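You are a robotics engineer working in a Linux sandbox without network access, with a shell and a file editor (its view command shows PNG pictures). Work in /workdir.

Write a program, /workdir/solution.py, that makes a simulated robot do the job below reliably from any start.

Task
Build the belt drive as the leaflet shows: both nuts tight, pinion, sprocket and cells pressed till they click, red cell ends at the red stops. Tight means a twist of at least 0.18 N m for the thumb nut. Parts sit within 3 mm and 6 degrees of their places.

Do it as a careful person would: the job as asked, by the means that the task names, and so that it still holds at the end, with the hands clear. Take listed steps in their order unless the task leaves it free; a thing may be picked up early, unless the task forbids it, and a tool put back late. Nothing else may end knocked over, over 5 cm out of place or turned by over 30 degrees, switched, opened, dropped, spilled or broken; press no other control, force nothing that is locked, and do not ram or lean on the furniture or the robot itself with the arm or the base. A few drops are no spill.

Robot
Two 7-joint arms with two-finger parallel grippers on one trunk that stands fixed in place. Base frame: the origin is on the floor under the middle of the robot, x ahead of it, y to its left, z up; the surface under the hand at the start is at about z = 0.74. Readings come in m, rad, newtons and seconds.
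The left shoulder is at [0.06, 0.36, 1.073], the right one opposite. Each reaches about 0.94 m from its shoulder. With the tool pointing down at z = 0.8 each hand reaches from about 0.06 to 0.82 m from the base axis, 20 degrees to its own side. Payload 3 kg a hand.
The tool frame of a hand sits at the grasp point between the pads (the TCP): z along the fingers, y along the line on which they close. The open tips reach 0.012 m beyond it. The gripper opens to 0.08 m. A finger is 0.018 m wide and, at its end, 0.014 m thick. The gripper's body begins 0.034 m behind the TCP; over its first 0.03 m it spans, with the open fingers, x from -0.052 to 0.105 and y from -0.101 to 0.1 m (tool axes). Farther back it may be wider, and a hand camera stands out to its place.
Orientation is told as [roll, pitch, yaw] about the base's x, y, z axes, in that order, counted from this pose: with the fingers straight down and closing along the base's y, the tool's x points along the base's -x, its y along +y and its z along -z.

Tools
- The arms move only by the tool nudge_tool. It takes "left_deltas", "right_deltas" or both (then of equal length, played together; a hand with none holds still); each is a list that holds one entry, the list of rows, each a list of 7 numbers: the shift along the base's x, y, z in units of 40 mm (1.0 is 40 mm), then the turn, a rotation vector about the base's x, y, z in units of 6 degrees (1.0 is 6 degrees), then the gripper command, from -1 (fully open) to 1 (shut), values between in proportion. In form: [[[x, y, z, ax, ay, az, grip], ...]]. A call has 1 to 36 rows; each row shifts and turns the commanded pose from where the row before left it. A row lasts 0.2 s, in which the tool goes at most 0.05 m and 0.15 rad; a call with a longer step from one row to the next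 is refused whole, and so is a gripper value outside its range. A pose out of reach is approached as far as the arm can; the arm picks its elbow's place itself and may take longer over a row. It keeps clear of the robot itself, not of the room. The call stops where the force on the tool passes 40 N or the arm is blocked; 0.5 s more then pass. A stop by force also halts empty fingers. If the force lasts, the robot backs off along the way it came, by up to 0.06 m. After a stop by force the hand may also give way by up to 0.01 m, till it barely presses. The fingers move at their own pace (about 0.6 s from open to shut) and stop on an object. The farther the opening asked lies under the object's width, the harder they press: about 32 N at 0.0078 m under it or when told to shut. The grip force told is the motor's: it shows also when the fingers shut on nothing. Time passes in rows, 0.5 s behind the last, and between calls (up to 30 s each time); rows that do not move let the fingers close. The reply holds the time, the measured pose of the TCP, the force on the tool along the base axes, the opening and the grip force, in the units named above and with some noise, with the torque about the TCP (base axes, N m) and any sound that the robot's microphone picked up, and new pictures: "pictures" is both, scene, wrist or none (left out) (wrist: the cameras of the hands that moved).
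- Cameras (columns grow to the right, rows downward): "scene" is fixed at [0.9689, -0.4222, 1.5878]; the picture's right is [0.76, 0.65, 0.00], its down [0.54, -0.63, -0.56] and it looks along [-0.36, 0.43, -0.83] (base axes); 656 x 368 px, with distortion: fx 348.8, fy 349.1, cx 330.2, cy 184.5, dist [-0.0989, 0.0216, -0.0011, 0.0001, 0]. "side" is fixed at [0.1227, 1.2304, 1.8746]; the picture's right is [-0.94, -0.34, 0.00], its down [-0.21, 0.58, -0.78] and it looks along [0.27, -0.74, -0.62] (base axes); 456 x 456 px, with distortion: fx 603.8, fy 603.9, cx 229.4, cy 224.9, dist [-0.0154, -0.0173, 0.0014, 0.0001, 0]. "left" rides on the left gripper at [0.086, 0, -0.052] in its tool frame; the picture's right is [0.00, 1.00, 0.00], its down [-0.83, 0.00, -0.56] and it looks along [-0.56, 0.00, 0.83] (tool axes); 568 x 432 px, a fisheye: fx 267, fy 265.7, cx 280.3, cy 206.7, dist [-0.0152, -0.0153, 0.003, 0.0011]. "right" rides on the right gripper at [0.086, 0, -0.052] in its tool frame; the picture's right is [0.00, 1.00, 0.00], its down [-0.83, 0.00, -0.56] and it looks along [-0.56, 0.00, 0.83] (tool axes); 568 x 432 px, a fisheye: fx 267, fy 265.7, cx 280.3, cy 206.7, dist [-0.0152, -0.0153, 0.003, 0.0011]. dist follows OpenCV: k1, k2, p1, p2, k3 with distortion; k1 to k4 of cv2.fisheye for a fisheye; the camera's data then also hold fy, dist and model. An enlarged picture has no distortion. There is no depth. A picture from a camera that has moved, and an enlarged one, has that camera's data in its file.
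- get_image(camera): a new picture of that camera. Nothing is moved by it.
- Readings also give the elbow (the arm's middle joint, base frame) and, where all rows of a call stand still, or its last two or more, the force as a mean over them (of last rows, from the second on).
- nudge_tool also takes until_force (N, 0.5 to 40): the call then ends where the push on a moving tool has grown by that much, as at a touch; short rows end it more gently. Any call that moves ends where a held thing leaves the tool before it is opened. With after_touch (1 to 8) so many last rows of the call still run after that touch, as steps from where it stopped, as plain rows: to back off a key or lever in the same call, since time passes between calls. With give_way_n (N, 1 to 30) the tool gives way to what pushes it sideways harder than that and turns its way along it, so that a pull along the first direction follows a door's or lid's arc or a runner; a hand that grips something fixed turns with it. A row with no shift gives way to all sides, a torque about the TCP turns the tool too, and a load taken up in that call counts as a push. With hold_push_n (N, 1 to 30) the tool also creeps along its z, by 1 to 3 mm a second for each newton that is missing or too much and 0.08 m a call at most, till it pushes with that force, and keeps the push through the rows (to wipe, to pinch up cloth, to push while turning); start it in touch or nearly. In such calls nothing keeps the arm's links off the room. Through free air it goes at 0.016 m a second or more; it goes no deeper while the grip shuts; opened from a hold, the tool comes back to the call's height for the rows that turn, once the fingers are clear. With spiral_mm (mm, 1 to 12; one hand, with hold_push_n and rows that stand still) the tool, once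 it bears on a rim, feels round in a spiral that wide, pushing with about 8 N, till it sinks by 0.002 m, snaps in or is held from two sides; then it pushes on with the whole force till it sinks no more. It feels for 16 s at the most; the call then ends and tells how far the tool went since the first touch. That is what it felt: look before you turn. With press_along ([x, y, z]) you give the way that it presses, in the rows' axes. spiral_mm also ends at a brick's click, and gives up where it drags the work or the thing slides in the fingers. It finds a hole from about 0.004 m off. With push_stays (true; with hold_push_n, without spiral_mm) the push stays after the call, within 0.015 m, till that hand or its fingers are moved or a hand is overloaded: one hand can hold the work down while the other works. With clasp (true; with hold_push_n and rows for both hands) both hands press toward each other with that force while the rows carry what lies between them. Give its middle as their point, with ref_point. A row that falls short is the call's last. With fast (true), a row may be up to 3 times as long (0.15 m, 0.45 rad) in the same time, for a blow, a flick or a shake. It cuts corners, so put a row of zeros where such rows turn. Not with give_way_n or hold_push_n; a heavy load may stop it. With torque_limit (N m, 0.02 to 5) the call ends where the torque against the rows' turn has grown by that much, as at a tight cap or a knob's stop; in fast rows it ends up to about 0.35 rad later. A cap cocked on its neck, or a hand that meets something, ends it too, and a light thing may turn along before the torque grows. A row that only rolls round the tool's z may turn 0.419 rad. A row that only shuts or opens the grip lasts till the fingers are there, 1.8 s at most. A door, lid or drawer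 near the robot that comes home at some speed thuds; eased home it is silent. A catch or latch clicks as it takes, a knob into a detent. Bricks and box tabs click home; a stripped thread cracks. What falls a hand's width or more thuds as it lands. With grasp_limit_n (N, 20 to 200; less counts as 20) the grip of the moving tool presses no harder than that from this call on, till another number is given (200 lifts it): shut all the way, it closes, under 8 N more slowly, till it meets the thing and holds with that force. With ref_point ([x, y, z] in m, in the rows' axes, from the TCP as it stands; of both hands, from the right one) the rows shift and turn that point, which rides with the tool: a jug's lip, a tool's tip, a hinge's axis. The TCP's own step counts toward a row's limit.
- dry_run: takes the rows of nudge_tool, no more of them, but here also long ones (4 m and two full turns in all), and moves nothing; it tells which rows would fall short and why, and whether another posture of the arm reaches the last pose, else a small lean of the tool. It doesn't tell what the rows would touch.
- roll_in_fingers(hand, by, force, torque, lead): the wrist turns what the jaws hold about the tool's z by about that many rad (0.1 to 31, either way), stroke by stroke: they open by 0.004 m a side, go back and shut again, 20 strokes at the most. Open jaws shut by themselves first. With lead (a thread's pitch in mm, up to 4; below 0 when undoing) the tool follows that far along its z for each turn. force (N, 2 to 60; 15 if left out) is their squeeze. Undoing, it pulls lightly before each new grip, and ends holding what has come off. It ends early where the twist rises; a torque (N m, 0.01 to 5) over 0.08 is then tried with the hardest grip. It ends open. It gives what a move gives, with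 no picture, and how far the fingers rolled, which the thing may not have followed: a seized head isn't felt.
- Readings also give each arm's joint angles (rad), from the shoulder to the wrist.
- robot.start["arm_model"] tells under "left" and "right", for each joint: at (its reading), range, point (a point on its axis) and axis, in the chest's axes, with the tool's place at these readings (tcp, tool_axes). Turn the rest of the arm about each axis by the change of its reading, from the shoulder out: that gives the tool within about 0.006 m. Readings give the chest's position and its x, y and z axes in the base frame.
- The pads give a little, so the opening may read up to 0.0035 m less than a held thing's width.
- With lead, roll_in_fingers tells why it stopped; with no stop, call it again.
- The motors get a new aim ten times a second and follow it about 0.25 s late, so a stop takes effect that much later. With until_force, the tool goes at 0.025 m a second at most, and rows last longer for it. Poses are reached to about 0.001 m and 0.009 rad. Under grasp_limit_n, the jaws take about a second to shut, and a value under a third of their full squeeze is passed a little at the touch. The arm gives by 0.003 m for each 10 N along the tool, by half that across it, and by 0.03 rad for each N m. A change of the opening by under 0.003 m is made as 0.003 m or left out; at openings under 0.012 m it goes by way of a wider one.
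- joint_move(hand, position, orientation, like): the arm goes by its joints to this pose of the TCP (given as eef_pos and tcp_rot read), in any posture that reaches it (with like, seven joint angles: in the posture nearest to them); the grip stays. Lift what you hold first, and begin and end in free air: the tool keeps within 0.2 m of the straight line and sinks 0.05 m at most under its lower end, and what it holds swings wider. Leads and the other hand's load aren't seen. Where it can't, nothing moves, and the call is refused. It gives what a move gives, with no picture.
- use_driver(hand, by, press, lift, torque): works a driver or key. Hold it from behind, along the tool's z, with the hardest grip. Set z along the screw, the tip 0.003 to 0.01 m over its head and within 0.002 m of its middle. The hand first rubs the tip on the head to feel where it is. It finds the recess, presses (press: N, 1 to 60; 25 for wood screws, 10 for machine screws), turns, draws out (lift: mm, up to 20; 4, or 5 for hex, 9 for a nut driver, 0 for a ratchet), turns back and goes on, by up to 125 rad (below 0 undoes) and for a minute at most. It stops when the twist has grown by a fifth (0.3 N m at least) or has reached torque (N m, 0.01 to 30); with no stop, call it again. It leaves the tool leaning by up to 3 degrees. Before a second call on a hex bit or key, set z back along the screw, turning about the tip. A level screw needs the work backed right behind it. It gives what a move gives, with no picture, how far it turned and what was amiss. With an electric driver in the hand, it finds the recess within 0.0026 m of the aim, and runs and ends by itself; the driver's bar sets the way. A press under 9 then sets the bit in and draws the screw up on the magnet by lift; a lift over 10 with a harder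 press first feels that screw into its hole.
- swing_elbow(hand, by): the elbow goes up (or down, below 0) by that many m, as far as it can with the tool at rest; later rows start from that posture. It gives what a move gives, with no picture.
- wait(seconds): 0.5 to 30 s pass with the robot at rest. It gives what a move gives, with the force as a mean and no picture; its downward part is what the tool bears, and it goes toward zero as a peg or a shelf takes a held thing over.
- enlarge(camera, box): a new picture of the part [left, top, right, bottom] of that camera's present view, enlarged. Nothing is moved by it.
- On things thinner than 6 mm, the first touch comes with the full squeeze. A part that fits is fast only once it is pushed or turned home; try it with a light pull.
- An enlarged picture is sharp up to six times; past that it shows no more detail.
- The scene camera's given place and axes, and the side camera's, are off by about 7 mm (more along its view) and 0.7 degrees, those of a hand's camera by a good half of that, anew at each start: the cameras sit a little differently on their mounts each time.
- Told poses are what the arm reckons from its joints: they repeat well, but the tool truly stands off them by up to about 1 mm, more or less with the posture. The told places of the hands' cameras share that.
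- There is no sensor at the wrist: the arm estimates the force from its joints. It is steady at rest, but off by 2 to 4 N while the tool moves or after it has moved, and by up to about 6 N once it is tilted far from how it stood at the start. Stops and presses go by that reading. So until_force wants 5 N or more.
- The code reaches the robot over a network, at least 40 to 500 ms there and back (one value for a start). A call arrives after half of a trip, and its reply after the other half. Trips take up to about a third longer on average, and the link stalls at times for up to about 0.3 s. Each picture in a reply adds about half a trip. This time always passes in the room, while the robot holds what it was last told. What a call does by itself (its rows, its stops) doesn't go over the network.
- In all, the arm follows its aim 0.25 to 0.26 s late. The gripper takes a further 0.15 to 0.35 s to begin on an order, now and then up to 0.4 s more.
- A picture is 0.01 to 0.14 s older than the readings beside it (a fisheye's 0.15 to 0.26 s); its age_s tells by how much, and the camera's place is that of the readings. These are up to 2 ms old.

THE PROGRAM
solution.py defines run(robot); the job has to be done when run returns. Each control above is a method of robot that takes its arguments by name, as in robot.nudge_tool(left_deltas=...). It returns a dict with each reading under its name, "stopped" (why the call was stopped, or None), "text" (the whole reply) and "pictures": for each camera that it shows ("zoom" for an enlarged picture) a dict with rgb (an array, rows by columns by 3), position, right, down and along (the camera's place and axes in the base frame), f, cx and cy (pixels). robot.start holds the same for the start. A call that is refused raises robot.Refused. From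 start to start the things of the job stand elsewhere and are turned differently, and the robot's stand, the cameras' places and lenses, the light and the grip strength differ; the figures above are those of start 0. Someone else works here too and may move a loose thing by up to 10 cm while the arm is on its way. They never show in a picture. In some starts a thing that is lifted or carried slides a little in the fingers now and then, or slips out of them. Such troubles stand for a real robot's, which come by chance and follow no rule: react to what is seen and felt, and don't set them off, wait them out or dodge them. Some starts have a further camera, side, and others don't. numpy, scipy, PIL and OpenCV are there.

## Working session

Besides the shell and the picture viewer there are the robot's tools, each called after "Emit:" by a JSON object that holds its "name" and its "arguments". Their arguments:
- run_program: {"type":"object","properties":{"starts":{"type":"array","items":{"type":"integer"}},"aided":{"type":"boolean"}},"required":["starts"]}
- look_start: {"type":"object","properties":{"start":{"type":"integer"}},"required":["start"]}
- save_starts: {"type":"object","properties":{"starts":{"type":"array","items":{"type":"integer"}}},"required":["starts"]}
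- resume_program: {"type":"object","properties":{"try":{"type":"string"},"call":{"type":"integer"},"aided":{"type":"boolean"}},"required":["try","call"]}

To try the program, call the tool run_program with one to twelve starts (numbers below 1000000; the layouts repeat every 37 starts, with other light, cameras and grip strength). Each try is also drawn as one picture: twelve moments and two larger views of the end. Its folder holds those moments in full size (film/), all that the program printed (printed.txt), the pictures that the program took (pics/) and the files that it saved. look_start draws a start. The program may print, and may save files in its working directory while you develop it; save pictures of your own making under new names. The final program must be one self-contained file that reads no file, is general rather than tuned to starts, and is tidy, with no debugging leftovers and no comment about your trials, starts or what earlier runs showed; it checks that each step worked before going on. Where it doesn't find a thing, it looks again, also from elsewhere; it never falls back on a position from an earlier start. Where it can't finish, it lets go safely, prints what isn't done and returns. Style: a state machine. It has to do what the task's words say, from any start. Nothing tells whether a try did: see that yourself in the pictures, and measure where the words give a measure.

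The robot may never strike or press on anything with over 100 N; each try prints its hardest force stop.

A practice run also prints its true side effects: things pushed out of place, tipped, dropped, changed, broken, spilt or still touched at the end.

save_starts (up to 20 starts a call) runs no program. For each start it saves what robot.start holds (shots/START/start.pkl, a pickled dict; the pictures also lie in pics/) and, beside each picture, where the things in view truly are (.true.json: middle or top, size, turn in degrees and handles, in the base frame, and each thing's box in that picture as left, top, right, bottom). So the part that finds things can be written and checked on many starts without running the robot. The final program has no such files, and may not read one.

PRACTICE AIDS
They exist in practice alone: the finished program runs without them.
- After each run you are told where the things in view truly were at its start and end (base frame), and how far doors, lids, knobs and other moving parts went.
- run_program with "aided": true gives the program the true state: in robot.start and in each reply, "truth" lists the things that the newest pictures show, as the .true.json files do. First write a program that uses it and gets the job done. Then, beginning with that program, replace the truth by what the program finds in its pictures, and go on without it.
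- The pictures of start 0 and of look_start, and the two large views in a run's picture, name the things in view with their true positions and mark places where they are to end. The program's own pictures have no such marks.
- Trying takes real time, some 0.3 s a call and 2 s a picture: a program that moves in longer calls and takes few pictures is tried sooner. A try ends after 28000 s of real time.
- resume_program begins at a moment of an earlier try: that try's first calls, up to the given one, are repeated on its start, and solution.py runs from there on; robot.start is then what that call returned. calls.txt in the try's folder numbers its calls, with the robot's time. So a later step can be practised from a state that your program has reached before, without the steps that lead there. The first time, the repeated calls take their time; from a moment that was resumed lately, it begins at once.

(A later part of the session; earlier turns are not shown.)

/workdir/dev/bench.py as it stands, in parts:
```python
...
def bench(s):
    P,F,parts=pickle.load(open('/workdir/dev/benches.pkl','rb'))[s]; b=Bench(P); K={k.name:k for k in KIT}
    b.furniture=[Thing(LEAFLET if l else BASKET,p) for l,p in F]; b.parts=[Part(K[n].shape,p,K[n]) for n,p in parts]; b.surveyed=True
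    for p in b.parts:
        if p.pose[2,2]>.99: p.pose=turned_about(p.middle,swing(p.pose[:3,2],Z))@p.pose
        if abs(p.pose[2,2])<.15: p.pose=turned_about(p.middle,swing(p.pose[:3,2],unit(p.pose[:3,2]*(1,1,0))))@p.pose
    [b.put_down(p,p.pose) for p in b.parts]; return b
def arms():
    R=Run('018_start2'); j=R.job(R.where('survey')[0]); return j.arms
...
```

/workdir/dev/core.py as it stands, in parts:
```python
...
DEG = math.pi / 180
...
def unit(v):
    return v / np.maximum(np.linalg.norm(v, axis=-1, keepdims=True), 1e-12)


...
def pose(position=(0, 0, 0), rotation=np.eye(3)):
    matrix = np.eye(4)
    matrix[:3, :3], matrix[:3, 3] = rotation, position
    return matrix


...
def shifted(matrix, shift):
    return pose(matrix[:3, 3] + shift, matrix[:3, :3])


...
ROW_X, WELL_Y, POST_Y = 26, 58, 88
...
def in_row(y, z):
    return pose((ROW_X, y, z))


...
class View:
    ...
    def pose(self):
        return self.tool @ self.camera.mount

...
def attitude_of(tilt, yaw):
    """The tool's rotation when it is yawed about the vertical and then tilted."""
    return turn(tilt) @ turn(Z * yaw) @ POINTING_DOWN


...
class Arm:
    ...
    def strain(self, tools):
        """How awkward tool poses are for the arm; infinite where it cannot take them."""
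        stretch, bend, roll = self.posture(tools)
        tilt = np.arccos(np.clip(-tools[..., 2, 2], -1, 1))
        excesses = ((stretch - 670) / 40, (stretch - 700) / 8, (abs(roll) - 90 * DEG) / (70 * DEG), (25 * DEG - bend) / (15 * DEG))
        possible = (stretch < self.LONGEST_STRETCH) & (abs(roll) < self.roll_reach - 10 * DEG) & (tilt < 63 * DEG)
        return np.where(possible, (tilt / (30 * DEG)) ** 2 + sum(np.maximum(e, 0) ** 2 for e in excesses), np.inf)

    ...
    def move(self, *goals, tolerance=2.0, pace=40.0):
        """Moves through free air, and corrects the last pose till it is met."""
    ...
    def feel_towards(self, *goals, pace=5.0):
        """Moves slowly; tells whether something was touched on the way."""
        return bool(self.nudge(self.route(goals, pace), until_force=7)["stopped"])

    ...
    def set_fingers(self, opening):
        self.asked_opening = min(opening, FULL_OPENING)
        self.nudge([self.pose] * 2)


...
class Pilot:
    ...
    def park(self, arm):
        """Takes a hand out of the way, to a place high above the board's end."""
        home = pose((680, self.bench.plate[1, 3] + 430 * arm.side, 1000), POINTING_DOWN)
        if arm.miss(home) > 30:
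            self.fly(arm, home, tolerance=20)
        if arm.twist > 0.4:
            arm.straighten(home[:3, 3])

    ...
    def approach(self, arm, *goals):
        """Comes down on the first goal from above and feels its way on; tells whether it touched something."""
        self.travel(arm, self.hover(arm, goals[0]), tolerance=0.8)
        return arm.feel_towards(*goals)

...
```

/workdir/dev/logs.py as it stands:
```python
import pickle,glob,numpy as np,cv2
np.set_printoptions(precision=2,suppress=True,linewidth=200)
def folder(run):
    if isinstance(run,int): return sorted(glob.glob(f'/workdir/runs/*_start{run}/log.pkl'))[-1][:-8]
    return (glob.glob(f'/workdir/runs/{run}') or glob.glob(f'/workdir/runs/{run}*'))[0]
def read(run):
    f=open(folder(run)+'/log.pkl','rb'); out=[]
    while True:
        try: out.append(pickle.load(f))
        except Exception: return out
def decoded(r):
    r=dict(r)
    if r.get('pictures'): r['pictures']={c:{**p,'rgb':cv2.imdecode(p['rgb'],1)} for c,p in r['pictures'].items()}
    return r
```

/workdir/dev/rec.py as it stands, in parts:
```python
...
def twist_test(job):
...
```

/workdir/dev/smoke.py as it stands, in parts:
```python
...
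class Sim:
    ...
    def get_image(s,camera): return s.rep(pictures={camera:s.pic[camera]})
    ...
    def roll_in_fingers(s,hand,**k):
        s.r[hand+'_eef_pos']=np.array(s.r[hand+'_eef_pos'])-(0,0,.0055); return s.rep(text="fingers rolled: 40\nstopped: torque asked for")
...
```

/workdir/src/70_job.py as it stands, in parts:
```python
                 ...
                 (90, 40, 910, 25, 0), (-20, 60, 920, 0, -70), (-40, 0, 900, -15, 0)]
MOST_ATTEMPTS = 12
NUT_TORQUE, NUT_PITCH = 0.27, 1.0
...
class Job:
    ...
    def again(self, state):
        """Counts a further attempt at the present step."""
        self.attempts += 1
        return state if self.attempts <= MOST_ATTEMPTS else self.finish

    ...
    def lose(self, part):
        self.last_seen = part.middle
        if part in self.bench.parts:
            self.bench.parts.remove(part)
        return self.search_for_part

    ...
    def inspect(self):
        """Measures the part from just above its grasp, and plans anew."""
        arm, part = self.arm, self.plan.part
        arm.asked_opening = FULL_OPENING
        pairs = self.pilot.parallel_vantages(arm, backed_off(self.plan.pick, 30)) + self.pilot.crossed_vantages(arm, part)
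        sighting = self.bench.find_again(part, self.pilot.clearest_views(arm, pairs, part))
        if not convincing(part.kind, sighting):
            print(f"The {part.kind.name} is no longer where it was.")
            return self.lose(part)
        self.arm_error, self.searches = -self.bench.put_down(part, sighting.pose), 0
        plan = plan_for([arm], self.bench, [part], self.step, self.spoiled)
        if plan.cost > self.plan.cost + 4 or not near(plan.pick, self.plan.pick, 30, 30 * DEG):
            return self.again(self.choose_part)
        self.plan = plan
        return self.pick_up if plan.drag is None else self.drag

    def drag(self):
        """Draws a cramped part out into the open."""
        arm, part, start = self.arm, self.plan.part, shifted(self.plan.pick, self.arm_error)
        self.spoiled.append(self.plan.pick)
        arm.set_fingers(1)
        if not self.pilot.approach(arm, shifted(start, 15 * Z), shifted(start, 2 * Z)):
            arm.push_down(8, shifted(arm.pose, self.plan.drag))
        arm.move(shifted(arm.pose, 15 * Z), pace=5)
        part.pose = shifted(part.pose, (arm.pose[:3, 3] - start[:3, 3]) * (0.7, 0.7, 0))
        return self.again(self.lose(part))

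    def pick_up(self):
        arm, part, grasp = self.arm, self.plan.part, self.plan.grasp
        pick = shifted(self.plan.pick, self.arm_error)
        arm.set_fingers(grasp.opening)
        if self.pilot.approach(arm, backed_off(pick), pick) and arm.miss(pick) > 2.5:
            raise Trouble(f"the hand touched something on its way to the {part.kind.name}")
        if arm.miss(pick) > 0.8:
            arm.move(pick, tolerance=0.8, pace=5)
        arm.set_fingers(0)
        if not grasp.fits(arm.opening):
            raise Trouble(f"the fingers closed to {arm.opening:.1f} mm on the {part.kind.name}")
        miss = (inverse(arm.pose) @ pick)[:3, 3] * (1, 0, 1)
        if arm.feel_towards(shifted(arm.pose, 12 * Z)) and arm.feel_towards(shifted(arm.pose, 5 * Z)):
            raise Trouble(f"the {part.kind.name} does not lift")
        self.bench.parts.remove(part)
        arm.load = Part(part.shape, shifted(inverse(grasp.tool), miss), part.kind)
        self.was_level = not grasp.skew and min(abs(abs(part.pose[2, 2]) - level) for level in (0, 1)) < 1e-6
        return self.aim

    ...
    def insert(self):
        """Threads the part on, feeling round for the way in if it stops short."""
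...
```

```bash
cd /workdir; cat dev/mk.sh dev/rec.py dev/exp1.py dev/t_push.py dev/bench.py dev/calls.py; cat dev/replay.py
```

```text
#!/bin/bash
# mk.sh [python line appended]
cd /workdir && python3 dev/build.py && cat dev/core.py dev/rec.py > solution.py && echo "$1" >> solution.py && cat dev/core.py dev/rec.py > dev/full.py && python3 -c "import solution" && echo built


# ---- development only: record everything
import pickle, time, sys, io, os, glob
class Recorder:
    def __init__(s, robot):
        s.robot, s.start, s.Refused, s.n, s.t0 = robot, robot.start, robot.Refused, 0, time.time()
        s.f = open('log.pkl', 'wb'); s.put('start', {}, robot.start)
    def put(s, name, k, r):
        r = dict(r)
        if r.get('pictures'): r['pictures'] = {c: {**p, 'rgb': cv2.imencode('.jpg', np.asarray(p['rgb']), [cv2.IMWRITE_JPEG_QUALITY, 97, cv2.IMWRITE_JPEG_SAMPLING_FACTOR, cv2.IMWRITE_JPEG_SAMPLING_FACTOR_444])[1]} for c, p in r['pictures'].items()}
        pickle.dump((name, k, r, time.time() - s.t0, time.process_time()), s.f); s.f.flush()
    def __getattr__(s, name):
        def call(**k):
            r = getattr(s.robot, name)(**k); s.n += 1; s.put(name, k, r); return r
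        return call
def _consts():
    d = {'kind:' + k.name: k for k in KIT}; d.update({'shape:' + k.name: k.shape for k in KIT}); d.update({f'step{i}': s for i, s in enumerate(STEPS)})
    d.update(LEAFLET=LEAFLET, BASKET=BASKET, PLATE=PLATE)
    d.update({'class:' + n: c for n, c in globals().items() if isinstance(c, type) and c.__module__ == __name__})
    return d
def freeze(job):
    names = {id(v): k for k, v in _consts().items()}; names[id(job.link.robot)] = 'robot'
    class P(pickle.Pickler):
        def persistent_id(s, o): return names.get(id(o))
    job.link.readings.pop('pictures', None)
    for a in job.arms: a.picture = {**a.picture, 'rgb': np.broadcast_to(np.uint8(0), np.shape(a.picture['rgb']))[:, :, :0]}
    b = io.BytesIO(); P(b).dump(job); return b.getvalue()
def thaw(data, robot):
    d = _consts(); d['robot'] = robot
    class U(pickle.Unpickler):
        def persistent_load(s, k): return d[k]
    return U(io.BytesIO(data)).load()
def _f(v): return '(' + ','.join('%.1f' % x for x in np.ravel(v)) + ')'
def _tilt(T): return angle_between(T[:3, 2], Z) / DEG
def _diff(shape, a, b): return _f(apply(a, shape.middle) - apply(b, shape.middle)) + ' rot' + _f(rotation_vector(a[:3, :3] @ b[:3, :3].T) / DEG)
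def spy(owner, name, show):
    get = owner.get if isinstance(owner, dict) else lambda n: getattr(owner, n)
    f = get(name)
    def g(*a, **k):
        r = f(*a, **k); t = show(r, *a, **k)
        if t: print('     ', t, flush=True)
        return r
    if isinstance(owner, dict): owner[name] = g
    else: setattr(owner, name, g)
def _after(l, c, k, r):
    h = k['hand']
    if c == 'joint_move': return 'straighten %s %s' % (h, _f(r[h + '_joint angles']))
    t = l.robot.get_image(camera=h).get('truth') or [] if 'truth' in l.robot.start else []
    p = np.array(r[h + '_eef_pos']) * 1e3
    return 'roll %s %s %s' % (_f(p), ' '.join(x[-28:] for x in r['text'].splitlines() if x.startswith(('fingers', 'stopped', 'heard'))), [(_f(np.array(x['centre']) * 1e3), x.get('yaw'), x.get('tilt')) for x in t if x['name'] == 'thumb nut' and x['centre'][2] > .8])
def instrument():
    G = globals()
    if __name__ != 'full':
        import builtins
        spyfile = open('spy.txt', 'w')
        def both(*a, **k):
            builtins.print(*a, file=spyfile, flush=True)
            if not a[0].startswith(('[', ' ', 'Done')): builtins.print(str(a[0])[:90])
        G['print'] = both
    spy(Link, 'call', lambda r, l, c, **k: c in ('roll_in_fingers', 'joint_move') and _after(l, c, k, r))
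    spy(Bench, 'find_again', lambda r, b, p, v: 'seen %s %.2f at %s tilt %.1f moved %s' % (p.kind.name, r.score, _f(apply(inverse(b.plate) @ r.pose, p.shape.middle)), _tilt(r.pose), _f(apply(r.pose, p.shape.middle) - p.middle)))
    spy(Bench, 'find_on_seat', lambda r, b, st, seat, v: 'seated? %.2f %s' % (r.score, _diff(st.kind.shape, r.pose, seat)))
    spy(Bench, 'measure_seat', lambda r, b, st, v: 'seat ' + _diff(st.kind.shape, r, b.plate @ st.seat))
    spy(Bench, 'find_parts', lambda r, b, *a, **k: 'missing %s' % [k.name for k in b.missing()])
    spy(G, 'find_in_hand', lambda r, k, e, *a: 'in hand %.2f %s' % (r.score, _diff(k.shape, r.pose, e)))
    spy(G, 'calibrate', lambda r, *a: 'plate %s %.2f' % (_f(r.pose[:3, 3]), r.support))
    spy(G, 'plan_for', lambda r, *a, **k: r.arm and ('' if r.push is None else 'PUSH ' + _f(r.push)) + 'plan %s cost %.1f lean %.0f skew %.0f tilt %.0f st %.0f' % (r.arm.name, r.cost, r.grasp.lean, r.grasp.skew / DEG, 180 - _tilt(r.pick), r.arm.posture(r.pick)[0]) or 'no plan')
    spy(Arm, 'feel_towards', lambda r, a, *g, **k: r and 'touch, off by %s' % _f(a.pose[:3, 3] - g[-1][:3, 3]))
    spy(Arm, 'push_down', lambda r, a, f, *g, **k: 'push %s %s z %.1f clicks %d %s' % (f, k, a.pose[2, 3], a.link.clicks, r['stopped'] or ''))
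    out = open('states.pkl', 'wb')
    for name in STATES:
        def wrap(f):
            @functools.wraps(f)
            def g(job):
                rec = job.link.robot
                print('[%d] %s t%.0f' % (rec.n, f.__name__, job.link.readings['time_s']), flush=True)
                pickle.dump((rec.n, f.__name__, freeze(job)), out); out.flush()
                return f(job)
            return g
        setattr(Job, name, wrap(getattr(Job, name)))
STATES = [n for n in 'find_plate survey search_for_part choose_part inspect pick_up set_down aim insert release press tighten verify recover finish push_out regrip'.split() if hasattr(Job, n)]
def states(folder):
    f = open(folder + '/states.pkl', 'rb'); out = []
    while True:
        try: out.append(pickle.load(f))
        except Exception: return out
def run(robot):
    rec = Recorder(robot); instrument()
    if RESUME:
        folder, n, name = RESUME[:3]
        data = [d for k, s, d in states(glob.glob('/workdir/runs/' + folder)[0]) if k == n and s == name][-1]
        job = thaw(data, rec); job.link.readings.update(robot.start)
        if len(RESUME) > 3: job.steps = job.steps[:RESUME[3]]
        job.run(getattr(job, name))
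    else:
        job = Job(rec); job.steps = job.steps[:NSTEPS] if isinstance(NSTEPS, int) else [STEPS[i] for i in NSTEPS]; job.run(job.find_plate)
    if TWIST and not job.steps and 'truth' in robot.start: twist_test(job)
def twist_test(job):
    for y, arm in zip((POST_Y, -POST_Y), job.arms):
        tools = np.array([job.bench.plate @ in_row(y, 79) @ pose(rotation=attitude_of(0 * Z, a * DEG)) for a in (90, -90)]); T = tools[arm.strain(tools).argmin()]
        arm.set_fingers(36); job.pilot.approach(arm, shifted(T, 25 * Z), T); arm.set_fingers(0)
        yaw = lambda: [x['yaw'] for x in job.link.robot.get_image(camera=arm.name)['truth'] if x['name'] == 'thumb nut' and abs(x['centre'][1] * 1e3 - T[1, 3]) < 9]
        out = []
        for i in range(5):
            out.append('%s %.2f' % (yaw(), arm.reading('moment')[2])); arm.nudge([arm.pose, arm.pose @ pose(rotation=turn(Z * 1.2 * DEG))], torque_limit=0.3)
            if abs(arm.reading('moment')[2]) > .3: break
        print('  twist', out, yaw(), '%.2f' % arm.reading('moment')[2]); arm.set_fingers(36); arm.move(shifted(arm.pose, 30 * Z)); job.pilot.park(arm)
TWIST = False
NSTEPS = 99
RESUME = None

def truth_of(job, arm, name, near_to):
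    t = [x for x in job.link.robot.get_image(camera=arm.name)['truth'] if x['name'] == name]
    return min(t, key=lambda x: np.linalg.norm(np.array(x['centre']) * 1e3 - near_to))
def drag_trials(job):
    job.choose_part(); job.inspect(); job.pick_up(); job.set_down(); arm = job.arm; part = job.bench.parts.pop()
    c = part.middle; arm.move(shifted(arm.pose, 40 * Z))
    for lean, roll, cross, way, force, opening, dist in TRIALS:
        t = truth_of(job, arm, 'cell', c); c = np.array(t['centre']) * 1e3; h = t['yaw'] * DEG
        att = [turn(Z * (h + (cross + 90 + f) * DEG)) @ turn(X * roll * s * DEG) @ turn(Y * lean * s * DEG) @ POINTING_DOWN for f in (0, 180) for s in (1, -1)]
        tools = []
        for a in att:
            e = -np.sign(a[2].round(6)) * ((9, 0, 12) if lean >= roll else (0, 14, 12)); tools.append(pose(c + 7 * Z - a @ e, a))
        tools = np.array(tools); T = tools[np.argmin(arm.strain(tools) + 50 * (job.bench.relief().clearance(tools, 0, FAIR) < 0))]
        arm.set_fingers(opening); d = turn(Z * (h + way * DEG)) @ X * dist
        job.pilot.approach(arm, shifted(T, 15 * Z), shifted(T, 2 * Z))
        arm.push_down(force); p0 = arm.pose[:3, 3]
        arm.push_down(force, shifted(arm.pose, d)); p1 = arm.pose[:3, 3]; F = arm.reading('force')
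        arm.move(shifted(arm.pose, 40 * Z), pace=10, tolerance=5)
        u = truth_of(job, arm, 'cell', c); R = turn(-Z * h)
        print('  TRIAL', (lean, roll, cross, way, force, opening), 'z0 %.1f' % (p0[2] - T[2, 3]), 'hand', _f(R @ (p1 - p0)), 'cell', _f(R @ (np.array(u['centre']) * 1e3 - c)), 'dyaw', u['yaw'] - t['yaw'], 'F', _f(R @ F))
TRIALS = [(0,0,90,0,8,1,30),(0,0,0,180,8,1,30),(30,0,90,0,8,1,30),(30,0,90,180,8,1,30),(30,0,45,0,8,1,30),(30,0,0,180,8,1,30),(0,20,0,0,8,1,30),(0,20,0,180,8,1,30),
  (20,10,60,0,8,1,30),(20,10,60,180,8,1,30),(0,0,90,90,8,1,20),(0,20,0,-90,8,1,20),(30,0,45,45,8,1,30),(30,0,45,-135,8,1,30),(20,0,90,0,8,7,30),(20,0,60,180,8,7,30),(30,0,90,0,5,1,30),(30,0,90,180,5,1,30)]
def twist2(job):
    arm = job.arms[0]; y = POST_Y
    tools = np.array([job.bench.plate @ in_row(y, 79) @ pose(rotation=attitude_of(0 * Z, a * DEG)) for a in (90, -90, 0)]); T = tools[arm.strain(tools).argmin()]
    yaw = lambda: truth_of(job, arm, 'thumb nut', T[:3, 3])['yaw']
    arm.set_fingers(36); job.pilot.approach(arm, shifted(T, 25 * Z), T); m0 = arm.reading('moment')[2]; print('  open', yaw(), m0); arm.set_fingers(0); y0 = arm.reading('tcp_rot')[2]
    for i in range(22):
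        r = job.link.call('wait', seconds=0.6)
        print('  TW', i, 'hand %.1f' % ((arm.reading('tcp_rot')[2] - y0) / DEG), 'nut', yaw(), 'M', _f(100 * arm.reading('moment')), 'F', _f(arm.reading('force')), 'grip', arm.reading('grasp_force'))
        if arm.reading('moment')[2] - m0 > .55: break
        r = arm.nudge([arm.pose, arm.pose @ pose(rotation=turn(Z * 1.5 * DEG))])
        if 'heard' in r['text']: print('  ', r['text'][-200:]); break
    arm.set_fingers(36); print('  after', yaw()); arm.move(shifted(arm.pose, 30 * Z))
def run(robot):
    rec = Recorder(robot); instrument(); job = Job(rec); key = round(robot.start['left_eef_pos'][0], 4)
    if key in DRAGKEYS:
        job.find_plate(); job.survey(); drag_trials(job)
    else:
        job.steps = [STEPS[10], STEPS[11]]; job.run(job.find_plate); twist2(job)
from bench import *
A=arms(); ims=[]
for s in map(int,sys.argv[1:]):
    b=bench(s)
    for st in STEPS:
        parts=[p for p in b.parts if p.kind is st.kind and not p.fitted]
        if st.kind in (MOTOR,PINION,BRIDGE,SPROCKET): 
            parts[0].pose=b.plate@st.seat; parts[0].fitted=True; continue
        for rnd in range(4):
            t0=time.process_time(); pl=plan_for(A,b,parts,st,[]); p=pl.part
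            if pl.cost>19 or rnd:
                msg='%2d %-11s %s axis %s cost %.1f'%(s,st.kind.name,F_(apply(inverse(b.plate),p.middle).round()).replace('.0',''),F_(p.pose[:3,2]),pl.cost)
                if pl.arm: msg+=' %s lean %.0f skew %.0f z%s y%s st %.0f %s'%(pl.arm.name[0],pl.grasp.lean,pl.grasp.skew/DEG,F_(pl.pick[:3,2]),F_(pl.pick[:3,1]),pl.arm.posture(pl.pick)[0],'' if pl.push is None else "PUSH%d"%pl.grasp.width+F_(pl.push))
                print(msg,'%.0fs'%(time.process_time()-t0),flush=True)
            if pl.push is None: break
            py=int(b.plate[1,3]); fp=apply(pl.pick,finger_points(pl.grasp.width)); fp=fp[finger_points(pl.grasp.width)[:,2]>10]
            im=picture(b,(700,980,py-440,py-160),1.6,[(apply(pl.pick,BODY_POINTS[BODY_POINTS[:,2]>-60]),(0,0,0)),(fp,(255,255,255)),(fp+pl.push,(255,0,255))]); cv2.putText(im,str(s),(5,25),0,.8,(255,255,255),2); ims.append(im)
            T=shifted(p.pose,pl.push-5*unit(pl.push)); p.pose=shifted(T,-max(0,b.relief(but=p).gaps(T[None],p.shape.points,1)[0])*Z)
        p.pose=b.plate@st.seat; p.fitted=True
while len(ims)%4: ims.append(ims[0]*0)
if ims: cv2.imwrite('/tmp/push%s.png'%sys.argv[1],np.vstack([np.hstack(ims[i:i+4]) for i in range(0,len(ims),4)]))
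from replay import *
def bench(s):
    P,F,parts=pickle.load(open('/workdir/dev/benches.pkl','rb'))[s]; b=Bench(P); K={k.name:k for k in KIT}
    b.furniture=[Thing(LEAFLET if l else BASKET,p) for l,p in F]; b.parts=[Part(K[n].shape,p,K[n]) for n,p in parts]; b.surveyed=True
    for p in b.parts:
        if p.pose[2,2]>.99: p.pose=turned_about(p.middle,swing(p.pose[:3,2],Z))@p.pose
        if abs(p.pose[2,2])<.15: p.pose=turned_about(p.middle,swing(p.pose[:3,2],unit(p.pose[:3,2]*(1,1,0))))@p.pose
    [b.put_down(p,p.pose) for p in b.parts]; return b
def arms():
    R=Run('018_start2'); j=R.job(R.where('survey')[0]); return j.arms
def picture(b,box=(560,1000,-620,0),k=1.5,marks=()):
    h=b.relief().heights[0]; x0,x1,y0,y1=box; c=Relief.CORNER
    a=h[x0-c[0]:x1-c[0],y0-c[1]:y1-c[1]]; im=cv2.applyColorMap(np.uint8(np.clip(np.sqrt(np.maximum(a-738,0))*22,0,255)),cv2.COLORMAP_TURBO)
    im=cv2.resize(im,None,fx=k,fy=k,interpolation=cv2.INTER_NEAREST)
    for P,col in marks:
        for p in P: cv2.circle(im,(int((p[1]-y0)*k),int((p[0]-x0)*k)),0,col,-1)
    return im[::-1,::-1].copy()
# calls.py run first last [full]
import sys
from logs import *
import numpy as np
L=read(sys.argv[1] if not sys.argv[1].isdigit() else int(sys.argv[1])); a,b=int(sys.argv[2]),int(sys.argv[3]); full=len(sys.argv)>4
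f=lambda v,k=1,p=1:'('+','.join('%.*f'%(p,k*x) for x in np.ravel(v))+')'
for i in range(a,min(b+1,len(L))):
    n,k,r,w,c=L[i]
    if n in('enlarge','get_image'): print(i,n); continue
    h=k.get('hand') or ('left' if 'left_deltas' in k else 'right')
    rows=k.get(h+'_deltas'); o={x:y for x,y in k.items() if 'deltas' not in x and x not in('hand','press_along')}
    d='' if rows is None else '%d rows d%s g%.0f'%(len(rows[0]),f(np.sum(rows[0],0)[:3],40),(1-rows[0][-1][6])*40)
    extra=[l for l in r['text'].splitlines() if not l.startswith(('left_','right_','time_s','chest'))]
    print(i,n[:5],h[0],d,o or '','t%.0f'%r['time_s'],f(r[h+'_eef_pos'],1e3),f(r[h+'_tcp_rot'],57.3,0),'F',f(r[h+'_force'],1,0),'w%.1f'%(r[h+'_width']*1e3),(f(r[h+'_joint angles'],1,2) if full else ''),' | '.join(extra)[:420 if full else 260])
import full, functools
from full import *
from full import _f as F_,_diff as D_,_tilt as T_
from logs import *
from mont import mont
class Run:
    """a recorded try: its states and the pictures taken in each"""
    def __init__(s,run):
        s.dir=folder(run); s.name=s.dir.split('/')[-1]; s.L=read(run); s.S=states(s.dir)
    def job(s,k): return thaw(s.S[k][2],None)
    def where(s,name): return [k for k,x in enumerate(s.S) if x[1]==name]
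    def views(s,k,job=None):
        job=job or s.job(k); n0=s.S[k][0]; n1=s.S[k+1][0] if k+1<len(s.S) else len(s.L)-1; out=[]
        for n,kw,r,*_ in s.L[n0+1:n1+1]:
            job.link.readings.update(r)
            if n in('enlarge','get_image'):
                a=next(a for a in job.arms if a.name==kw['camera']); p=decoded(r)['pictures']; v=a.view(p.get('zoom') or p[a.name]); v.arm=a; out.append(v)
        return job,out
def draw(v,things,col=(255,0,255),sp=1.5):
    im=v.rgb[:,:,::-1].copy()
    for n,(shape,T) in enumerate(things):
        P,_,_=shape.outline(apply(inverse(T),v.eye),sp); P=apply(T,P); P=P[v.sees(P)]
        for a in v.project(P): cv2.circle(im,tuple(np.int32(a*16)),22,[col,(0,255,0),(0,255,255)][n%3],-1,cv2.LINE_AA,4)
    return im
```

```bash
cd /workdir; cat src/30_camera.py src/40_fit.py src/45_search.py
```

```text
# ---------------------------------------------------------------------------- pictures

# Colours, as the logarithms of red/green, blue/green and green less those of the work
# board: their mean, their spread, and how common they are.  Glare has entries of its own.
PALETTE = [
    ("board", (-0.02, 0.01, -0.25), (0.045, 0.05, 0.45), 3.0),
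    ("table", (0.24, -0.18, 0.3), (0.05, 0.07, 0.7), 3.0),
    ("table", (0.29, -0.35, 0.3), (0.05, 0.07, 0.6), 0.4),
    ("white", (0.11, 0.05, 0.65), (0.035, 0.05, 0.4), 0.5),
    ("white", (0.06, 0.09, 1.1), (0.04, 0.06, 0.2), 0.2),
    ("black", (0.10, 0.06, -1.2), (0.04, 0.05, 0.6), 0.5),
    ("yellow", (0.36, -1.45, 0.2), (0.10, 0.35, 0.7), 1.0),
    ("yellow", (0.18, -0.75, 1.0), (0.10, 0.22, 0.25), 0.3),
    ("blue", (-0.5, 0.72, -0.3), (0.25, 0.15, 0.7), 1.0),
    ("red", (1.3, -0.22, -0.6), (0.35, 0.15, 0.7), 1.0),
    ("green", (-0.13, -0.17, -1.0), (0.08, 0.06, 0.45), 0.5),
]
COLOURS = ["board", "table", "white", "black", "yellow", "blue", "red", "green"]
CHANNELS = {name: index for index, name in enumerate(COLOURS)}
CHANNELS.update(brass=CHANNELS["yellow"], wood=CHANNELS["table"], steel=CHANNELS["white"])
EDGE_DIRECTIONS = 8


def colour_odds(rgb, board_colour):
    """For each colour the chance that a pixel shows it; white in deep shade may look black."""
    logs = np.log(rgb + 6) - np.log(board_colour + 6).astype(np.float32)
    tones = (logs[..., 0] - logs[..., 1], logs[..., 2] - logs[..., 1], logs[..., 1])
    odds = np.zeros((len(COLOURS), *rgb.shape[:2]), np.float32)
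    for name, mean, spread, share in PALETTE:
        distance = sum(((tone - m) / s) ** 2 for tone, m, s in zip(tones, mean, spread))
        odds[CHANNELS[name]] += share / math.prod(spread) * (1 + distance / 6) ** -4.5
    odds /= odds.sum(0) + 0.03
    odds[CHANNELS["white"]] += 0.8 * odds[CHANNELS["black"]]
    return list(odds)


def edge_strengths(rgb):
    """For each direction, how surely an edge runs across it near a pixel."""
    dx, dy = (cv2.Sobel(rgb, cv2.CV_32F, *order, scale=1 / 8) for order in ((1, 0), (0, 1)))
    xx, xy, yy = (dx * dx).sum(2), (dx * dy).sum(2), (dy * dy).sum(2)
    strength = np.clip(np.sqrt((xx + yy) * 120 / (rgb.mean(2) + 30)) / 8 - 0.3, 0, 1)
    direction = np.arctan2(2 * xy, xx - yy) / 2
    return [cv2.blur(cv2.dilate(strength * np.cos(direction - angle) ** 8, np.ones((3, 3))), (3, 3))
            for angle in np.linspace(0, math.pi, EDGE_DIRECTIONS, endpoint=False, dtype=np.float32)]


class View:
    """One picture of a hand camera, with all that is needed to project into it."""

    def __init__(self, picture, camera, tool, opening, load=None):
        self.rgb = np.asarray(picture["rgb"])
        self.camera, self.tool, self.hand = camera, tool, hand_shape(round(opening))
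        self.loads = [Thing(load.shape, tool @ load.pose)] if load else []
        self.focal = np.array([picture["f"], picture.get("fy", picture["f"])])
        self.centre = np.array([picture["cx"], picture["cy"]])
        self.fisheye = picture["dist"] if picture.get("model") == "fisheye" else None
        self.size = np.array(self.rgb.shape[1::-1])
        self.shrink = 3 if self.fisheye is None else 1

    @property
    def pose(self):
        return self.tool @ self.camera.mount

    @property
    def eye(self):
        return self.pose[:3, 3]

    def from_the_hand(self):
        """The same picture in the tool's frame, for looking at the load."""
        view = copy.copy(self)
        view.tool, view.loads = pose(), []
        return view

    def lens(self, points):
        """Pixels of points that are given in the camera's frame."""
        if self.fisheye is None:
            return self.centre + self.focal * points[..., :2] / np.maximum(points[..., 2:], 1e-3)
        radius = np.hypot(points[..., 0], points[..., 1]) + 1e-9
        angle = np.minimum(np.arctan2(radius, points[..., 2]), 1.5)
        bent = angle * np.polyval([*self.fisheye[::-1], 1], angle * angle)
        return self.centre + self.focal * points[..., :2] * (bent / radius)[..., None]

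    def project(self, points):
        return self.lens(apply(inverse(self.pose), points))

    def pixels_per_mm(self, point):
        local = apply(inverse(self.pose), point)
        return self.focal[0] / (local[2] if self.fisheye is None else np.linalg.norm(local))

    def contains(self, pixels, border=4):
        inside = ((pixels > border) & (pixels < self.size - 1 - border)).all(-1)
        if self.fisheye is None:
            return inside
        return inside & (np.linalg.norm(pixels - self.size / 2, axis=-1) < 0.485 * self.size[0] - border)

    def sees(self, points, others=()):
        """Which points are in the picture and hidden neither by the hand nor by other things."""
        seen, eye = self.contains(self.project(points)), self.eye
        screens = [(Thing(self.hand, self.tool), -1.0), *((load, -2.0) for load in self.loads)]
        for screen, slack in screens + [(thing, 0.3) for thing in others]:
            shape, place = screen.shape, screen.pose
            local_eye, local = apply(inverse(place), eye), apply(inverse(place), points)
            rays, towards = unit(local - local_eye), shape.middle - local_eye
            close = seen & (towards @ towards - (rays @ towards) ** 2 < (shape.reach + 2) ** 2)
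            if close.any():
                seen[close] = ~shape.hides(local_eye, local[close], slack)
        return seen

    def features(self):
        """Colour odds and edge strengths, from 0 to 255, at a coarser scale if the picture is enlarged."""
        small = cv2.resize(self.rgb, None, fx=1 / self.shrink, fy=1 / self.shrink, interpolation=cv2.INTER_AREA)
        smooth = cv2.GaussianBlur(small.astype(np.float32), (0, 0), 0.7)
        return (255 * np.array(colour_odds(smooth, self.camera.board_colour) + edge_strengths(smooth))).astype(np.uint8)

    def feature_index(self, pixels):
        """Where pixels lie in one flattened channel of the features."""
        columns, rows = np.rint((pixels + 0.5) / self.shrink - 0.5).astype(np.int32).T
        return rows * self.features.shape[2] + columns


@functools.lru_cache(maxsize=8)
def blurred(view, sigma):
    return cv2.GaussianBlur(view.rgb.astype(np.float32), (0, 0), sigma)


def sample(image, pixels):
    """Interpolates an image at a two-dimensional array of pixels."""
    return cv2.remap(image, pixels.astype(np.float32), None, cv2.INTER_LINEAR, borderMode=cv2.BORDER_REPLICATE)


@dataclass
class Camera:
    """What is learnt about one hand camera: how it really sits, and its colour cast."""
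    mount: np.ndarray
    board_colour: np.ndarray = field(default_factory=lambda: np.array([78.0, 86.0, 74.0]))


# ------------------------------------------------------------------- fitting by edges

def nearest_edges(view, pixels, normals, window, ramp):
    """Looks along each normal for the nearest strong edge; gives its offset and its contrast.

    A row of teeth is averaged along its length and so becomes one edge, `ramp` pixels soft.
    """
    fine = max(0.5, window / 7)
    step = np.maximum(fine, ramp / 2.5)[:, None]
    steps = np.arange(-13, 14)
    tangents = normals[:, ::-1] * (-1, 1)
    line = pixels[:, None] + (step * steps)[..., None] * normals[:, None]
    image = blurred(view, 2.0 ** round(math.log2(0.8 * fine)))
    breadth = np.maximum(2.5 * fine, 1.3 * ramp)[:, None]
    profile = np.mean([sample(image, line + (k * breadth * tangents)[:, None]) for k in np.linspace(-1, 1, 7)], axis=0)
    rise = profile[:, 4:] + profile[:, 3:-1] - profile[:, 1:-3] - profile[:, :-4]
    contrast = np.linalg.norm(rise, axis=2) / 2 * np.sqrt(120 / (profile[:, 2:-2].mean(2) + 30))
    before, here, after = contrast[:, :-2], contrast[:, 1:-1], contrast[:, 2:]
    offsets = step * steps[3:-3]
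    nearness = np.exp(-0.5 * (offsets / np.maximum(0.6 * window, ramp)[:, None]) ** 2)
    merit = np.minimum(here, 45) * nearness * ((here >= before) & (here > after))
    best = (np.arange(len(pixels)), merit.argmax(1))
    bend = np.minimum(before[best] - 2 * here[best] + after[best], -1e-6)
    offset = offsets[best] + step[:, 0] * np.clip((before[best] - after[best]) / (2 * bend), -0.5, 0.5)
    return offset, here[best] * (merit[best] > 0)


@dataclass
class Fit:
    pose: np.ndarray
    support: float
    correction: np.ndarray


def fit_edges(shape, start, views, doubt, windows, others=(), axes=np.eye(3), mount_doubt=(0,) * 6,
              size_doubt=0.0, spacing=1.5):
    """Moves a shape until its edges lie on those of the pictures.

    `doubt` tells how far the shape may be shifted along and turned about `axes`, and
    `mount_doubt` the same for the camera on its mount.  `windows` are the distances, in
    millimetres, within which edges are sought in each round.  The support of the result is
    the share of the visible outline that lies on an edge.
    """
    spread = np.array([*doubt, *mount_doubt, size_doubt], float)
    free = np.flatnonzero(spread)
    pivot = apply(start, shape.middle)

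    def placed(state):
        rotation = turn(axes @ state[3:6])
        return pose(pivot + axes @ state[:3] + rotation @ (start[:3, 3] - pivot), rotation @ start[:3, :3])

    def mount(state):
        return pose(state[6:9], turn(state[9:12]))

    def projected(view, state, points):
        grown = shape.middle + (points - shape.middle) * (1 + state[12])
        return view.lens(apply(inverse(view.pose @ mount(state)) @ placed(state), grown))

    state, support = np.zeros(13), 0.0
    for window in windows:
        rows = []
        for view in views:
            place = placed(state)
            scale = view.pixels_per_mm(apply(place, shape.middle))
            points, tangents, teeth = shape.outline(apply(inverse(place), view.eye), max(spacing, 3 / scale))
            seen = view.sees(apply(place, points), others)
            if seen.sum() < 6:
                continue
            points, tangents, teeth = points[seen], tangents[seen], teeth[seen]
            pixels = projected(view, state, points)
            normals = unit(projected(view, state, points + 0.05 * tangents) - pixels)[:, ::-1] * (-1, 1)
            reach = max(window * scale, 1.5)
            offset, contrast = nearest_edges(view, pixels, normals, reach, 1.2 * teeth * scale)
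            slopes = [((projected(view, state + 1e-4 * np.eye(13)[k], points) - pixels) * normals).sum(1) / 1e-4
                      for k in free]
            noise = np.sqrt(0.3 ** 2 + (0.1 * scale) ** 2 + (0.3 * teeth * scale) ** 2)
            rows.append(np.column_stack([offset, contrast, noise, np.hypot(noise, 0.25 * reach), *slopes]))
        if not rows:
            return Fit(start, 0.0, pose())
        table = np.vstack(rows)
        offset, contrast, noise, tolerance = table[:, :4].T
        slopes, trust, change = table[:, 4:], np.clip((contrast - 5) / 15, 0, 1), np.zeros(len(free))
        for _ in range(5):
            weight = 0.3 * trust / (1 + ((offset - slopes @ change) / tolerance) ** 2) / noise ** 2
            normal = slopes.T @ (slopes * weight[:, None]) + np.diag(spread[free] ** -2.0)
            change = np.linalg.solve(normal, slopes.T @ (weight * offset) - state[free] / spread[free] ** 2)
        state[free] += change
        support = float(np.mean(trust * (abs(offset - slopes @ change) < 2.5 * noise)))
    return Fit(placed(state), support, mount(state))


# ------------------------------------------------------------------ searching by looks

def grid(xs, ys, zs):
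    return np.stack(np.meshgrid(xs, ys, zs, indexing="ij"), -1).astype(float)


def sunflower(count):
    """Points spread evenly over the unit disc."""
    radii, angles = np.sqrt((np.arange(count) + 0.5) / count), 2.39996 * np.arange(count)
    return np.c_[radii * np.cos(angles), radii * np.sin(angles)]


def template(shape, place, view, others):
    """What a shape at this place should show: channels, pixels, and weights that sum up its looks.

    Its colours count for it inside its outline and against it just outside, and its edges
    count for it.  The last result is the share of the shape that is in sight.
    """
    eye, rim = apply(inverse(place), view.eye), max(4.0, 0.06 * shape.reach)
    facing = swing(Z, unit(shape.middle - eye))[:, :2].T
    probes = shape.middle + (shape.reach + rim) * sunflower(350 if shape.reach < 60 else 1500) @ facing
    core, body, halo = (shape.entries(eye, probes, slack) for slack in (0.5, -0.3 * rim, -rim))
    inside = np.isfinite(core.min(0))
    outside = np.isfinite(halo.min(0)) & ~np.isfinite(body.min(0))
    colours = np.array([CHANNELS[solid.colour] for solid in shape.solids])
    edge, tangents, _ = shape.outline(eye, min(0.2 * shape.reach, 12))
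    points = apply(place, np.vstack([eye + (probes - eye)[inside] * core.min(0)[inside, None], probes[outside], edge]))
    pixels, seen = view.project(points), view.sees(points, others)
    dx, dy = (view.project(apply(place, edge + 0.1 * tangents)) - pixels[len(pixels) - len(edge):]).T
    directions = np.rint(np.arctan2(dx, -dy) / math.pi * EDGE_DIRECTIONS).astype(int) % EDGE_DIRECTIONS
    channels = np.concatenate([colours[core.argmin(0)[inside]], colours[halo.argmin(0)[outside]],
                               len(COLOURS) + directions])
    group = np.repeat([0, 1, 2], [inside.sum(), outside.sum(), len(edge)])[seen]
    weights = (np.array([0.6, -0.6, 0.4]) / np.maximum(np.bincount(group, minlength=3), 5))[group]
    return channels[seen], pixels[seen], weights / 255, np.mean(seen)


def looks(shape, place, shifts, views, others):
    """How much the pictures look like the shape, from 0 to 1, at each of some small shifts of its place."""
    total, sight = np.zeros(len(shifts)), 0.0
    middle = apply(place, shape.middle)
    for view in views:
        channels, pixels, weights, share = template(shape, place, view, others)
        if share > 0.2:
            moves = view.feature_index(view.project(middle + shifts) - view.project(middle))
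            index = channels * view.features[0].size + view.feature_index(pixels)
            total += share * (view.features.take(index + moves[:, None], mode="clip") @ weights)
            sight += share
    return total / max(sight, 0.6)


def best_places(shape, places, shifts, views, others, penalty=lambda place: 0):
    """Some rough places, each at its best shift, the best first."""
    scores = np.array([looks(shape, place, shifts, views, others) - penalty(place) for place in places])
    return [shifted(places[index], shifts[scores[index].argmax()]) for index in np.argsort(-scores.max(1))]


def attitudes(kind):
    """The ways in which a part may stand, lean or lie."""
    if kind is BRIDGE:
        return [turn(Z * bearing) for bearing in np.arange(0, math.tau, 4 * DEG)]
    tilts = [tilt * DEG for tilt in (0, 15, 30, 55, 75, 90, 105, 125, 155, 180) if tilt <= 90 or not kind.reversible]
    return [turn(Z * bearing) @ turn(Y * tilt) for tilt in tilts for bearing in np.linspace(
        0, math.tau, max(1, round(math.tau * math.sin(tilt) * kind.shape.reach / 8)), endpoint=False)]


def resting(kind, attitude, spot):
    """The place of a part with its coloured portion over the spot and its lowest point level with it."""
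    offsets = (kind.shape.points - kind.badge.middle) @ attitude.T
    return pose(spot - offsets[:, 2].min() * Z - attitude @ kind.badge.middle, attitude)


@dataclass
class Sighting:
    pose: np.ndarray
    score: float


def judge(kind, fit, views, others):
    """How well a fitted part agrees with the pictures, from 0 to 1."""
    return Sighting(fit.pose, 0.6 * looks(kind.shape, fit.pose, np.zeros((1, 3)), views, others)[0] + 0.4 * fit.support)


def settle(kind, start, views, others, doubt=4.0, may_lean=True):
    """Fits a part from a rough place."""
    angle = min(0.3, 1.5 * doubt / kind.shape.reach)
    turns = (angle, angle, angle * (kind is BRIDGE)) if may_lean else (0, 0, angle)
    windows = [doubt * share for share in (1, 0.7, 0.5) if doubt * share > 1] + [1, 0.6, 0.6]
    fit = fit_edges(kind.shape, start, views, (doubt, doubt, doubt, *turns), windows, others,
                    start[:3, :3] if may_lean else np.eye(3))
    return judge(kind, fit, views, others)


def levelled(kind, sighting, views, others):
    """The part set upright or lying flat, if the pictures agree with that as well."""
    axis = sighting.pose[:3, 2]
    level = np.sign(axis[2]) * Z if abs(axis[2]) > 0.7 else unit(axis * (1, 1, 0))
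    if angle_between(axis, level) > min(16 * DEG, 3 / kind.shape.reach):
        return sighting
    start = turned_about(apply(sighting.pose, kind.shape.middle), swing(axis, level)) @ sighting.pose
    trial = settle(kind, start, views, others, 1.5, may_lean=False)
    return trial if trial.score > sighting.score - 0.06 else sighting


def find_in_hand(kind, expected, views, sure_of_lean):
    """Where a part sits between the pads: about where it was taken, unless it has slid or turned."""
    views = [view.from_the_hand() for view in views]
    lean = 0.004 if sure_of_lean else 0.04
    fit = fit_edges(kind.shape, expected, views, (0.3, 0.5, 0.3, 0.004, lean, 0.004), (1.5, 1, 0.6, 0.6),
                    size_doubt=0.02 * (kind is not BRIDGE))
    kept = judge(kind, fit, views, ())
    angles = np.arange(-50, 51, 10) * DEG * min(1, 25 / kind.shape.reach)
    places = [turned_about(PAD_CENTRE * Z, turn(Y * angle)) @ expected for angle in angles]
    shifts = grid(ticks(-9, 9, 1.5), [0], ticks(-6, 15, 1.5)).reshape(-1, 3)
    angle = min(0.15, 3 / kind.shape.reach)
    slid = max((judge(kind, fit_edges(kind.shape, start, views, (2, 0.5, 2, 0.01, angle, 0.01), (2, 1.5, 1, 0.6, 0.6)), views, ())
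                for start in best_places(kind.shape, places, shifts, views, ())[:3]), key=lambda found: found.score)
    turned = angle_between(slid.pose[:3, 2], expected[:3, 2])
    return slid if slid.score > kept.score + 0.06 + 0.2 * turned else kept


class Overview:
    """The colours that several pictures agree on, at some heights over a grid of floor points.

    A picture counts only where it shows no known thing, down to the lowest of the heights.
    """
    SPACING = 4

    def __init__(self, views, floor, heights=(0,), known=()):
        self.floor, flat = floor[:, :, 0], floor.reshape(-1, 3)
        self.agreed = np.zeros((len(COLOURS), *self.floor.shape[:2]))
        for height in heights:
            total, count = np.zeros((len(COLOURS), len(flat)), np.float32), np.zeros(len(flat))
            for view in views:
                rays = flat + height * Z - view.eye
                beyond = view.eye + rays * (1 - (height - heights[0]) / rays[:, 2:])
                seen = view.sees(beyond, known)
                colours = view.features[:len(COLOURS)].reshape(len(COLOURS), -1)
                total[:, seen] += np.log(colours[:, view.feature_index(view.project(beyond[seen]))] / 255 + 0.1)
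                count += seen
            agreed = (np.exp(total / np.maximum(count, 1)) - 0.1) * (count >= (2 if height else 1))
            self.agreed = np.maximum(self.agreed, agreed.reshape(self.agreed.shape))

    def patches(self, colour, free=True):
        """The points of each patch of a colour where the ground is free, the largest first."""
        labels, count = ndimage.label(ndimage.gaussian_filter(self.agreed[CHANNELS[colour]] * free, 0.8) > 0.3)
        return sorted((self.floor[labels == label] for label in range(1, count + 1)), key=len, reverse=True)
```

```bash
cd /workdir; cat dev/ed.py; python3 - <<'EOF'
import sys; sys.path.insert(0,'dev')
from ed import sub
s=open('src/70_job.py').read()
a=s.index('    def drag(self):'); b=s.index('    def pick_up(self):')
new='''    def push_out(self):
        """Pushes a cramped part to where the fingers have room round it."""
        arm, part, start = self.arm, self.plan.part, shifted(self.plan.pick, self.arm_error)
        self.spoiled.append(self.plan.pick)
        arm.set_fingers(max(1, self.plan.grasp.width))
        if not self.pilot.approach(arm, shifted(start, 8 * Z), start):
            arm.feel_towards(shifted(start, self.plan.push), pace=3)
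        part.pose = shifted(part.pose, (arm.pose[:3, 3] - start[:3, 3]) * (0.8, 0.8, 0))
        arm.move(shifted(arm.pose, 6 * Z - 3 * unit(self.plan.push)), pace=5)
        return self.again(self.lose(part))

'''
s=s[:a]+new+s[b:]
s=s.replace("return self.pick_up if plan.drag is None else self.drag","return self.pick_up if plan.push is None else self.push_out").replace("MOST_ATTEMPTS = 12","MOST_ATTEMPTS = 20")
open('src/70_job.py','w').write(s)
s=open('dev/rec.py').read()
a=s.index('def twist_test(job):'); b=s.index('TWIST = False')
new='''def twist_test(job):
    arm = job.arms[0]
    tools = np.array([job.bench.plate @ in_row(POST_Y, 79) @ pose(rotation=attitude_of(0 * Z, a * DEG)) for a in (90, -90, 0)]); T = tools[arm.strain(tools).argmin()]
    yaw = lambda: [x['yaw'] for x in job.link.robot.get_image(camera=arm.name)['truth'] if x['name'] == 'thumb nut' and abs(x['centre'][1] * 1e3 - T[1, 3]) < 9]
    arm.set_fingers(36); job.pilot.approach(arm, shifted(T, 25 * Z), T); out = [yaw()]
    for by, tq in ((-1.0, 0.8), (2, 0.05), (2, 0.12), (2, 0.18), (2, 0.27), (2, 0.27), (2, 0.4), (2, 0.6), (2, 1.0)):
        t = job.link.robot.roll_in_fingers(hand=arm.name, by=by, lead=math.copysign(1, by), torque=tq); job.link.readings.update(t)
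        print('  TW', by, tq, yaw(), ' | '.join(x[:150] for x in t['text'].splitlines() if x.startswith(('fingers', 'stopped', 'heard'))))
        arm.asked_opening = arm.opening
    print('  TW0', out); arm.set_fingers(36); arm.move(shifted(arm.pose, 30 * Z)); job.pilot.park(arm)
'''
open('dev/rec.py','w').write(s[:a]+new+s[b:])
EOF
dev/mk.sh "TWIST=True"; cat dev/smoke.py | head -60
```

```text
def sub(f,a,b):
    f='/workdir/src/'+f; import glob; f=glob.glob(f+'*')[0]
    s=open(f).read(); assert s.count(a)==1,(f,a,s.count(a)); open(f,'w').write(s.replace(a,b))
built
import sys,os; os.makedirs('/tmp/smoke',exist_ok=True)
from logs import *
import full; from full import *
from full import _f
s=int(sys.argv[1]); L=read('018_start2') if len(sys.argv)<3 else read(sys.argv[2])
class Sim:
    Refused=KeyError
    def __init__(s):
        s.start=decoded(L[0][2]); s.r=dict(s.start); s.job=None; s.t=0; s.minclear=[]
        s.pic={h:decoded(next(r for n,k,r,*_ in L if n=='get_image' and k['camera']==h))['pictures'][h] for h in('left','right')}
        s.zoom=decoded(next(r for n,k,r,*_ in L if n=='enlarge'))['pictures']['zoom']
    def rep(s,**k): s.r['time_s']=s.t; return {**s.r,'stopped':None,'text':'','pictures':{},**k}
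    def get_image(s,camera): return s.rep(pictures={camera:s.pic[camera]})
    def enlarge(s,camera,box): return s.rep(pictures={'zoom':s.zoom})
    def roll_in_fingers(s,hand,**k):
        s.r[hand+'_eef_pos']=np.array(s.r[hand+'_eef_pos'])-(0,0,.0055); return s.rep(text="fingers rolled: 40\nstopped: torque asked for")
    def joint_move(s,**k): return s.rep()
    def nudge_tool(s,**k):
        for h,a in zip(('left','right'),s.job.arms):
            if h+'_deltas' in k:
                rows=np.array(k[h+'_deltas'][0]); assert 1<=len(rows)<=36; s.t+=.2*len(rows)+.8
                for r in rows:
                    assert np.linalg.norm(r[:3])*40<=50 and np.linalg.norm(r[3:6])*6*DEG<=.15 and abs(r[6])<=1,r
                    s.r[h+'_eef_pos']=np.array(s.r[h+'_eef_pos'])+r[:3]*.04
                    s.r[h+'_tcp_rot']=(Rotation.from_rotvec(r[3:6]*6*DEG)*Rotation.from_euler('xyz',s.r[h+'_tcp_rot'])).as_euler('xyz')
                    T=pose(s.r[h+'_eef_pos']*1e3,Rotation.from_euler('xyz',s.r[h+'_tcp_rot']).as_matrix()@POINTING_DOWN); st,be,ro=a.posture(T)
                    if st>718 or abs(ro)>163*DEG: print('!!! reach',_f(T[:3,3]),int(st),int(ro/DEG))
                j=list(s.r[h+'_joint angles']); j[6]=ro+a.roll_middle; s.r[h+'_joint angles']=j
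                s.r[h+'_width']=(1-r[6])*.04 if r[6]<1 else s.job.plan.grasp.width/1e3-.001
        return s.rep(text='heard: snap' if k.get('hold_push_n',0)>15 else '')
def fake(owner,name,f):
    real=owner[name] if isinstance(owner,dict) else getattr(owner,name)
    def g(*a,**k):
        if not done.get(name): real(*a,**k); done[name]=1
        return f(*a,**k)
    owner.__setitem__(name,g) if isinstance(owner,dict) else setattr(owner,name,g)
done={}
Job.lose=lambda j,p:j.again(j.choose_part)
fake(Bench,'find_again',lambda b,p,v:Sighting(p.pose,.9)); fake(Bench,'find_on_seat',lambda b,st,seat,v:Sighting(seat,.9)); fake(Bench,'measure_seat',lambda b,st,v:b.plate@st.seat)
fake(vars(full),'find_in_hand',lambda k,e,*a:Sighting(e,.9))
os.chdir('/tmp/smoke'); sim=Sim(); rec=Recorder(sim); rec.put=lambda *a:0; instrument(); job=sim.job=Job(rec)
P,F,parts=pickle.load(open('/workdir/dev/benches.pkl','rb'))[s]; b=Bench(P); K={k.name:k for k in KIT}
b.furniture=[Thing(LEAFLET if l else BASKET,p) for l,p in F]; b.parts=[Part(K[n].shape,p,K[n]) for n,p in parts]; b.surveyed=True
for p in b.parts:
    if p.pose[2,2]>.99: p.pose=turned_about(p.middle,swing(p.pose[:3,2],Z))@p.pose
[b.put_down(p,p.pose) for p in b.parts]; job.bench=b; job.pilot=Pilot(job.arms,b); job.run(job.choose_part); print(sim.t,rec.n,time.process_time())
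```

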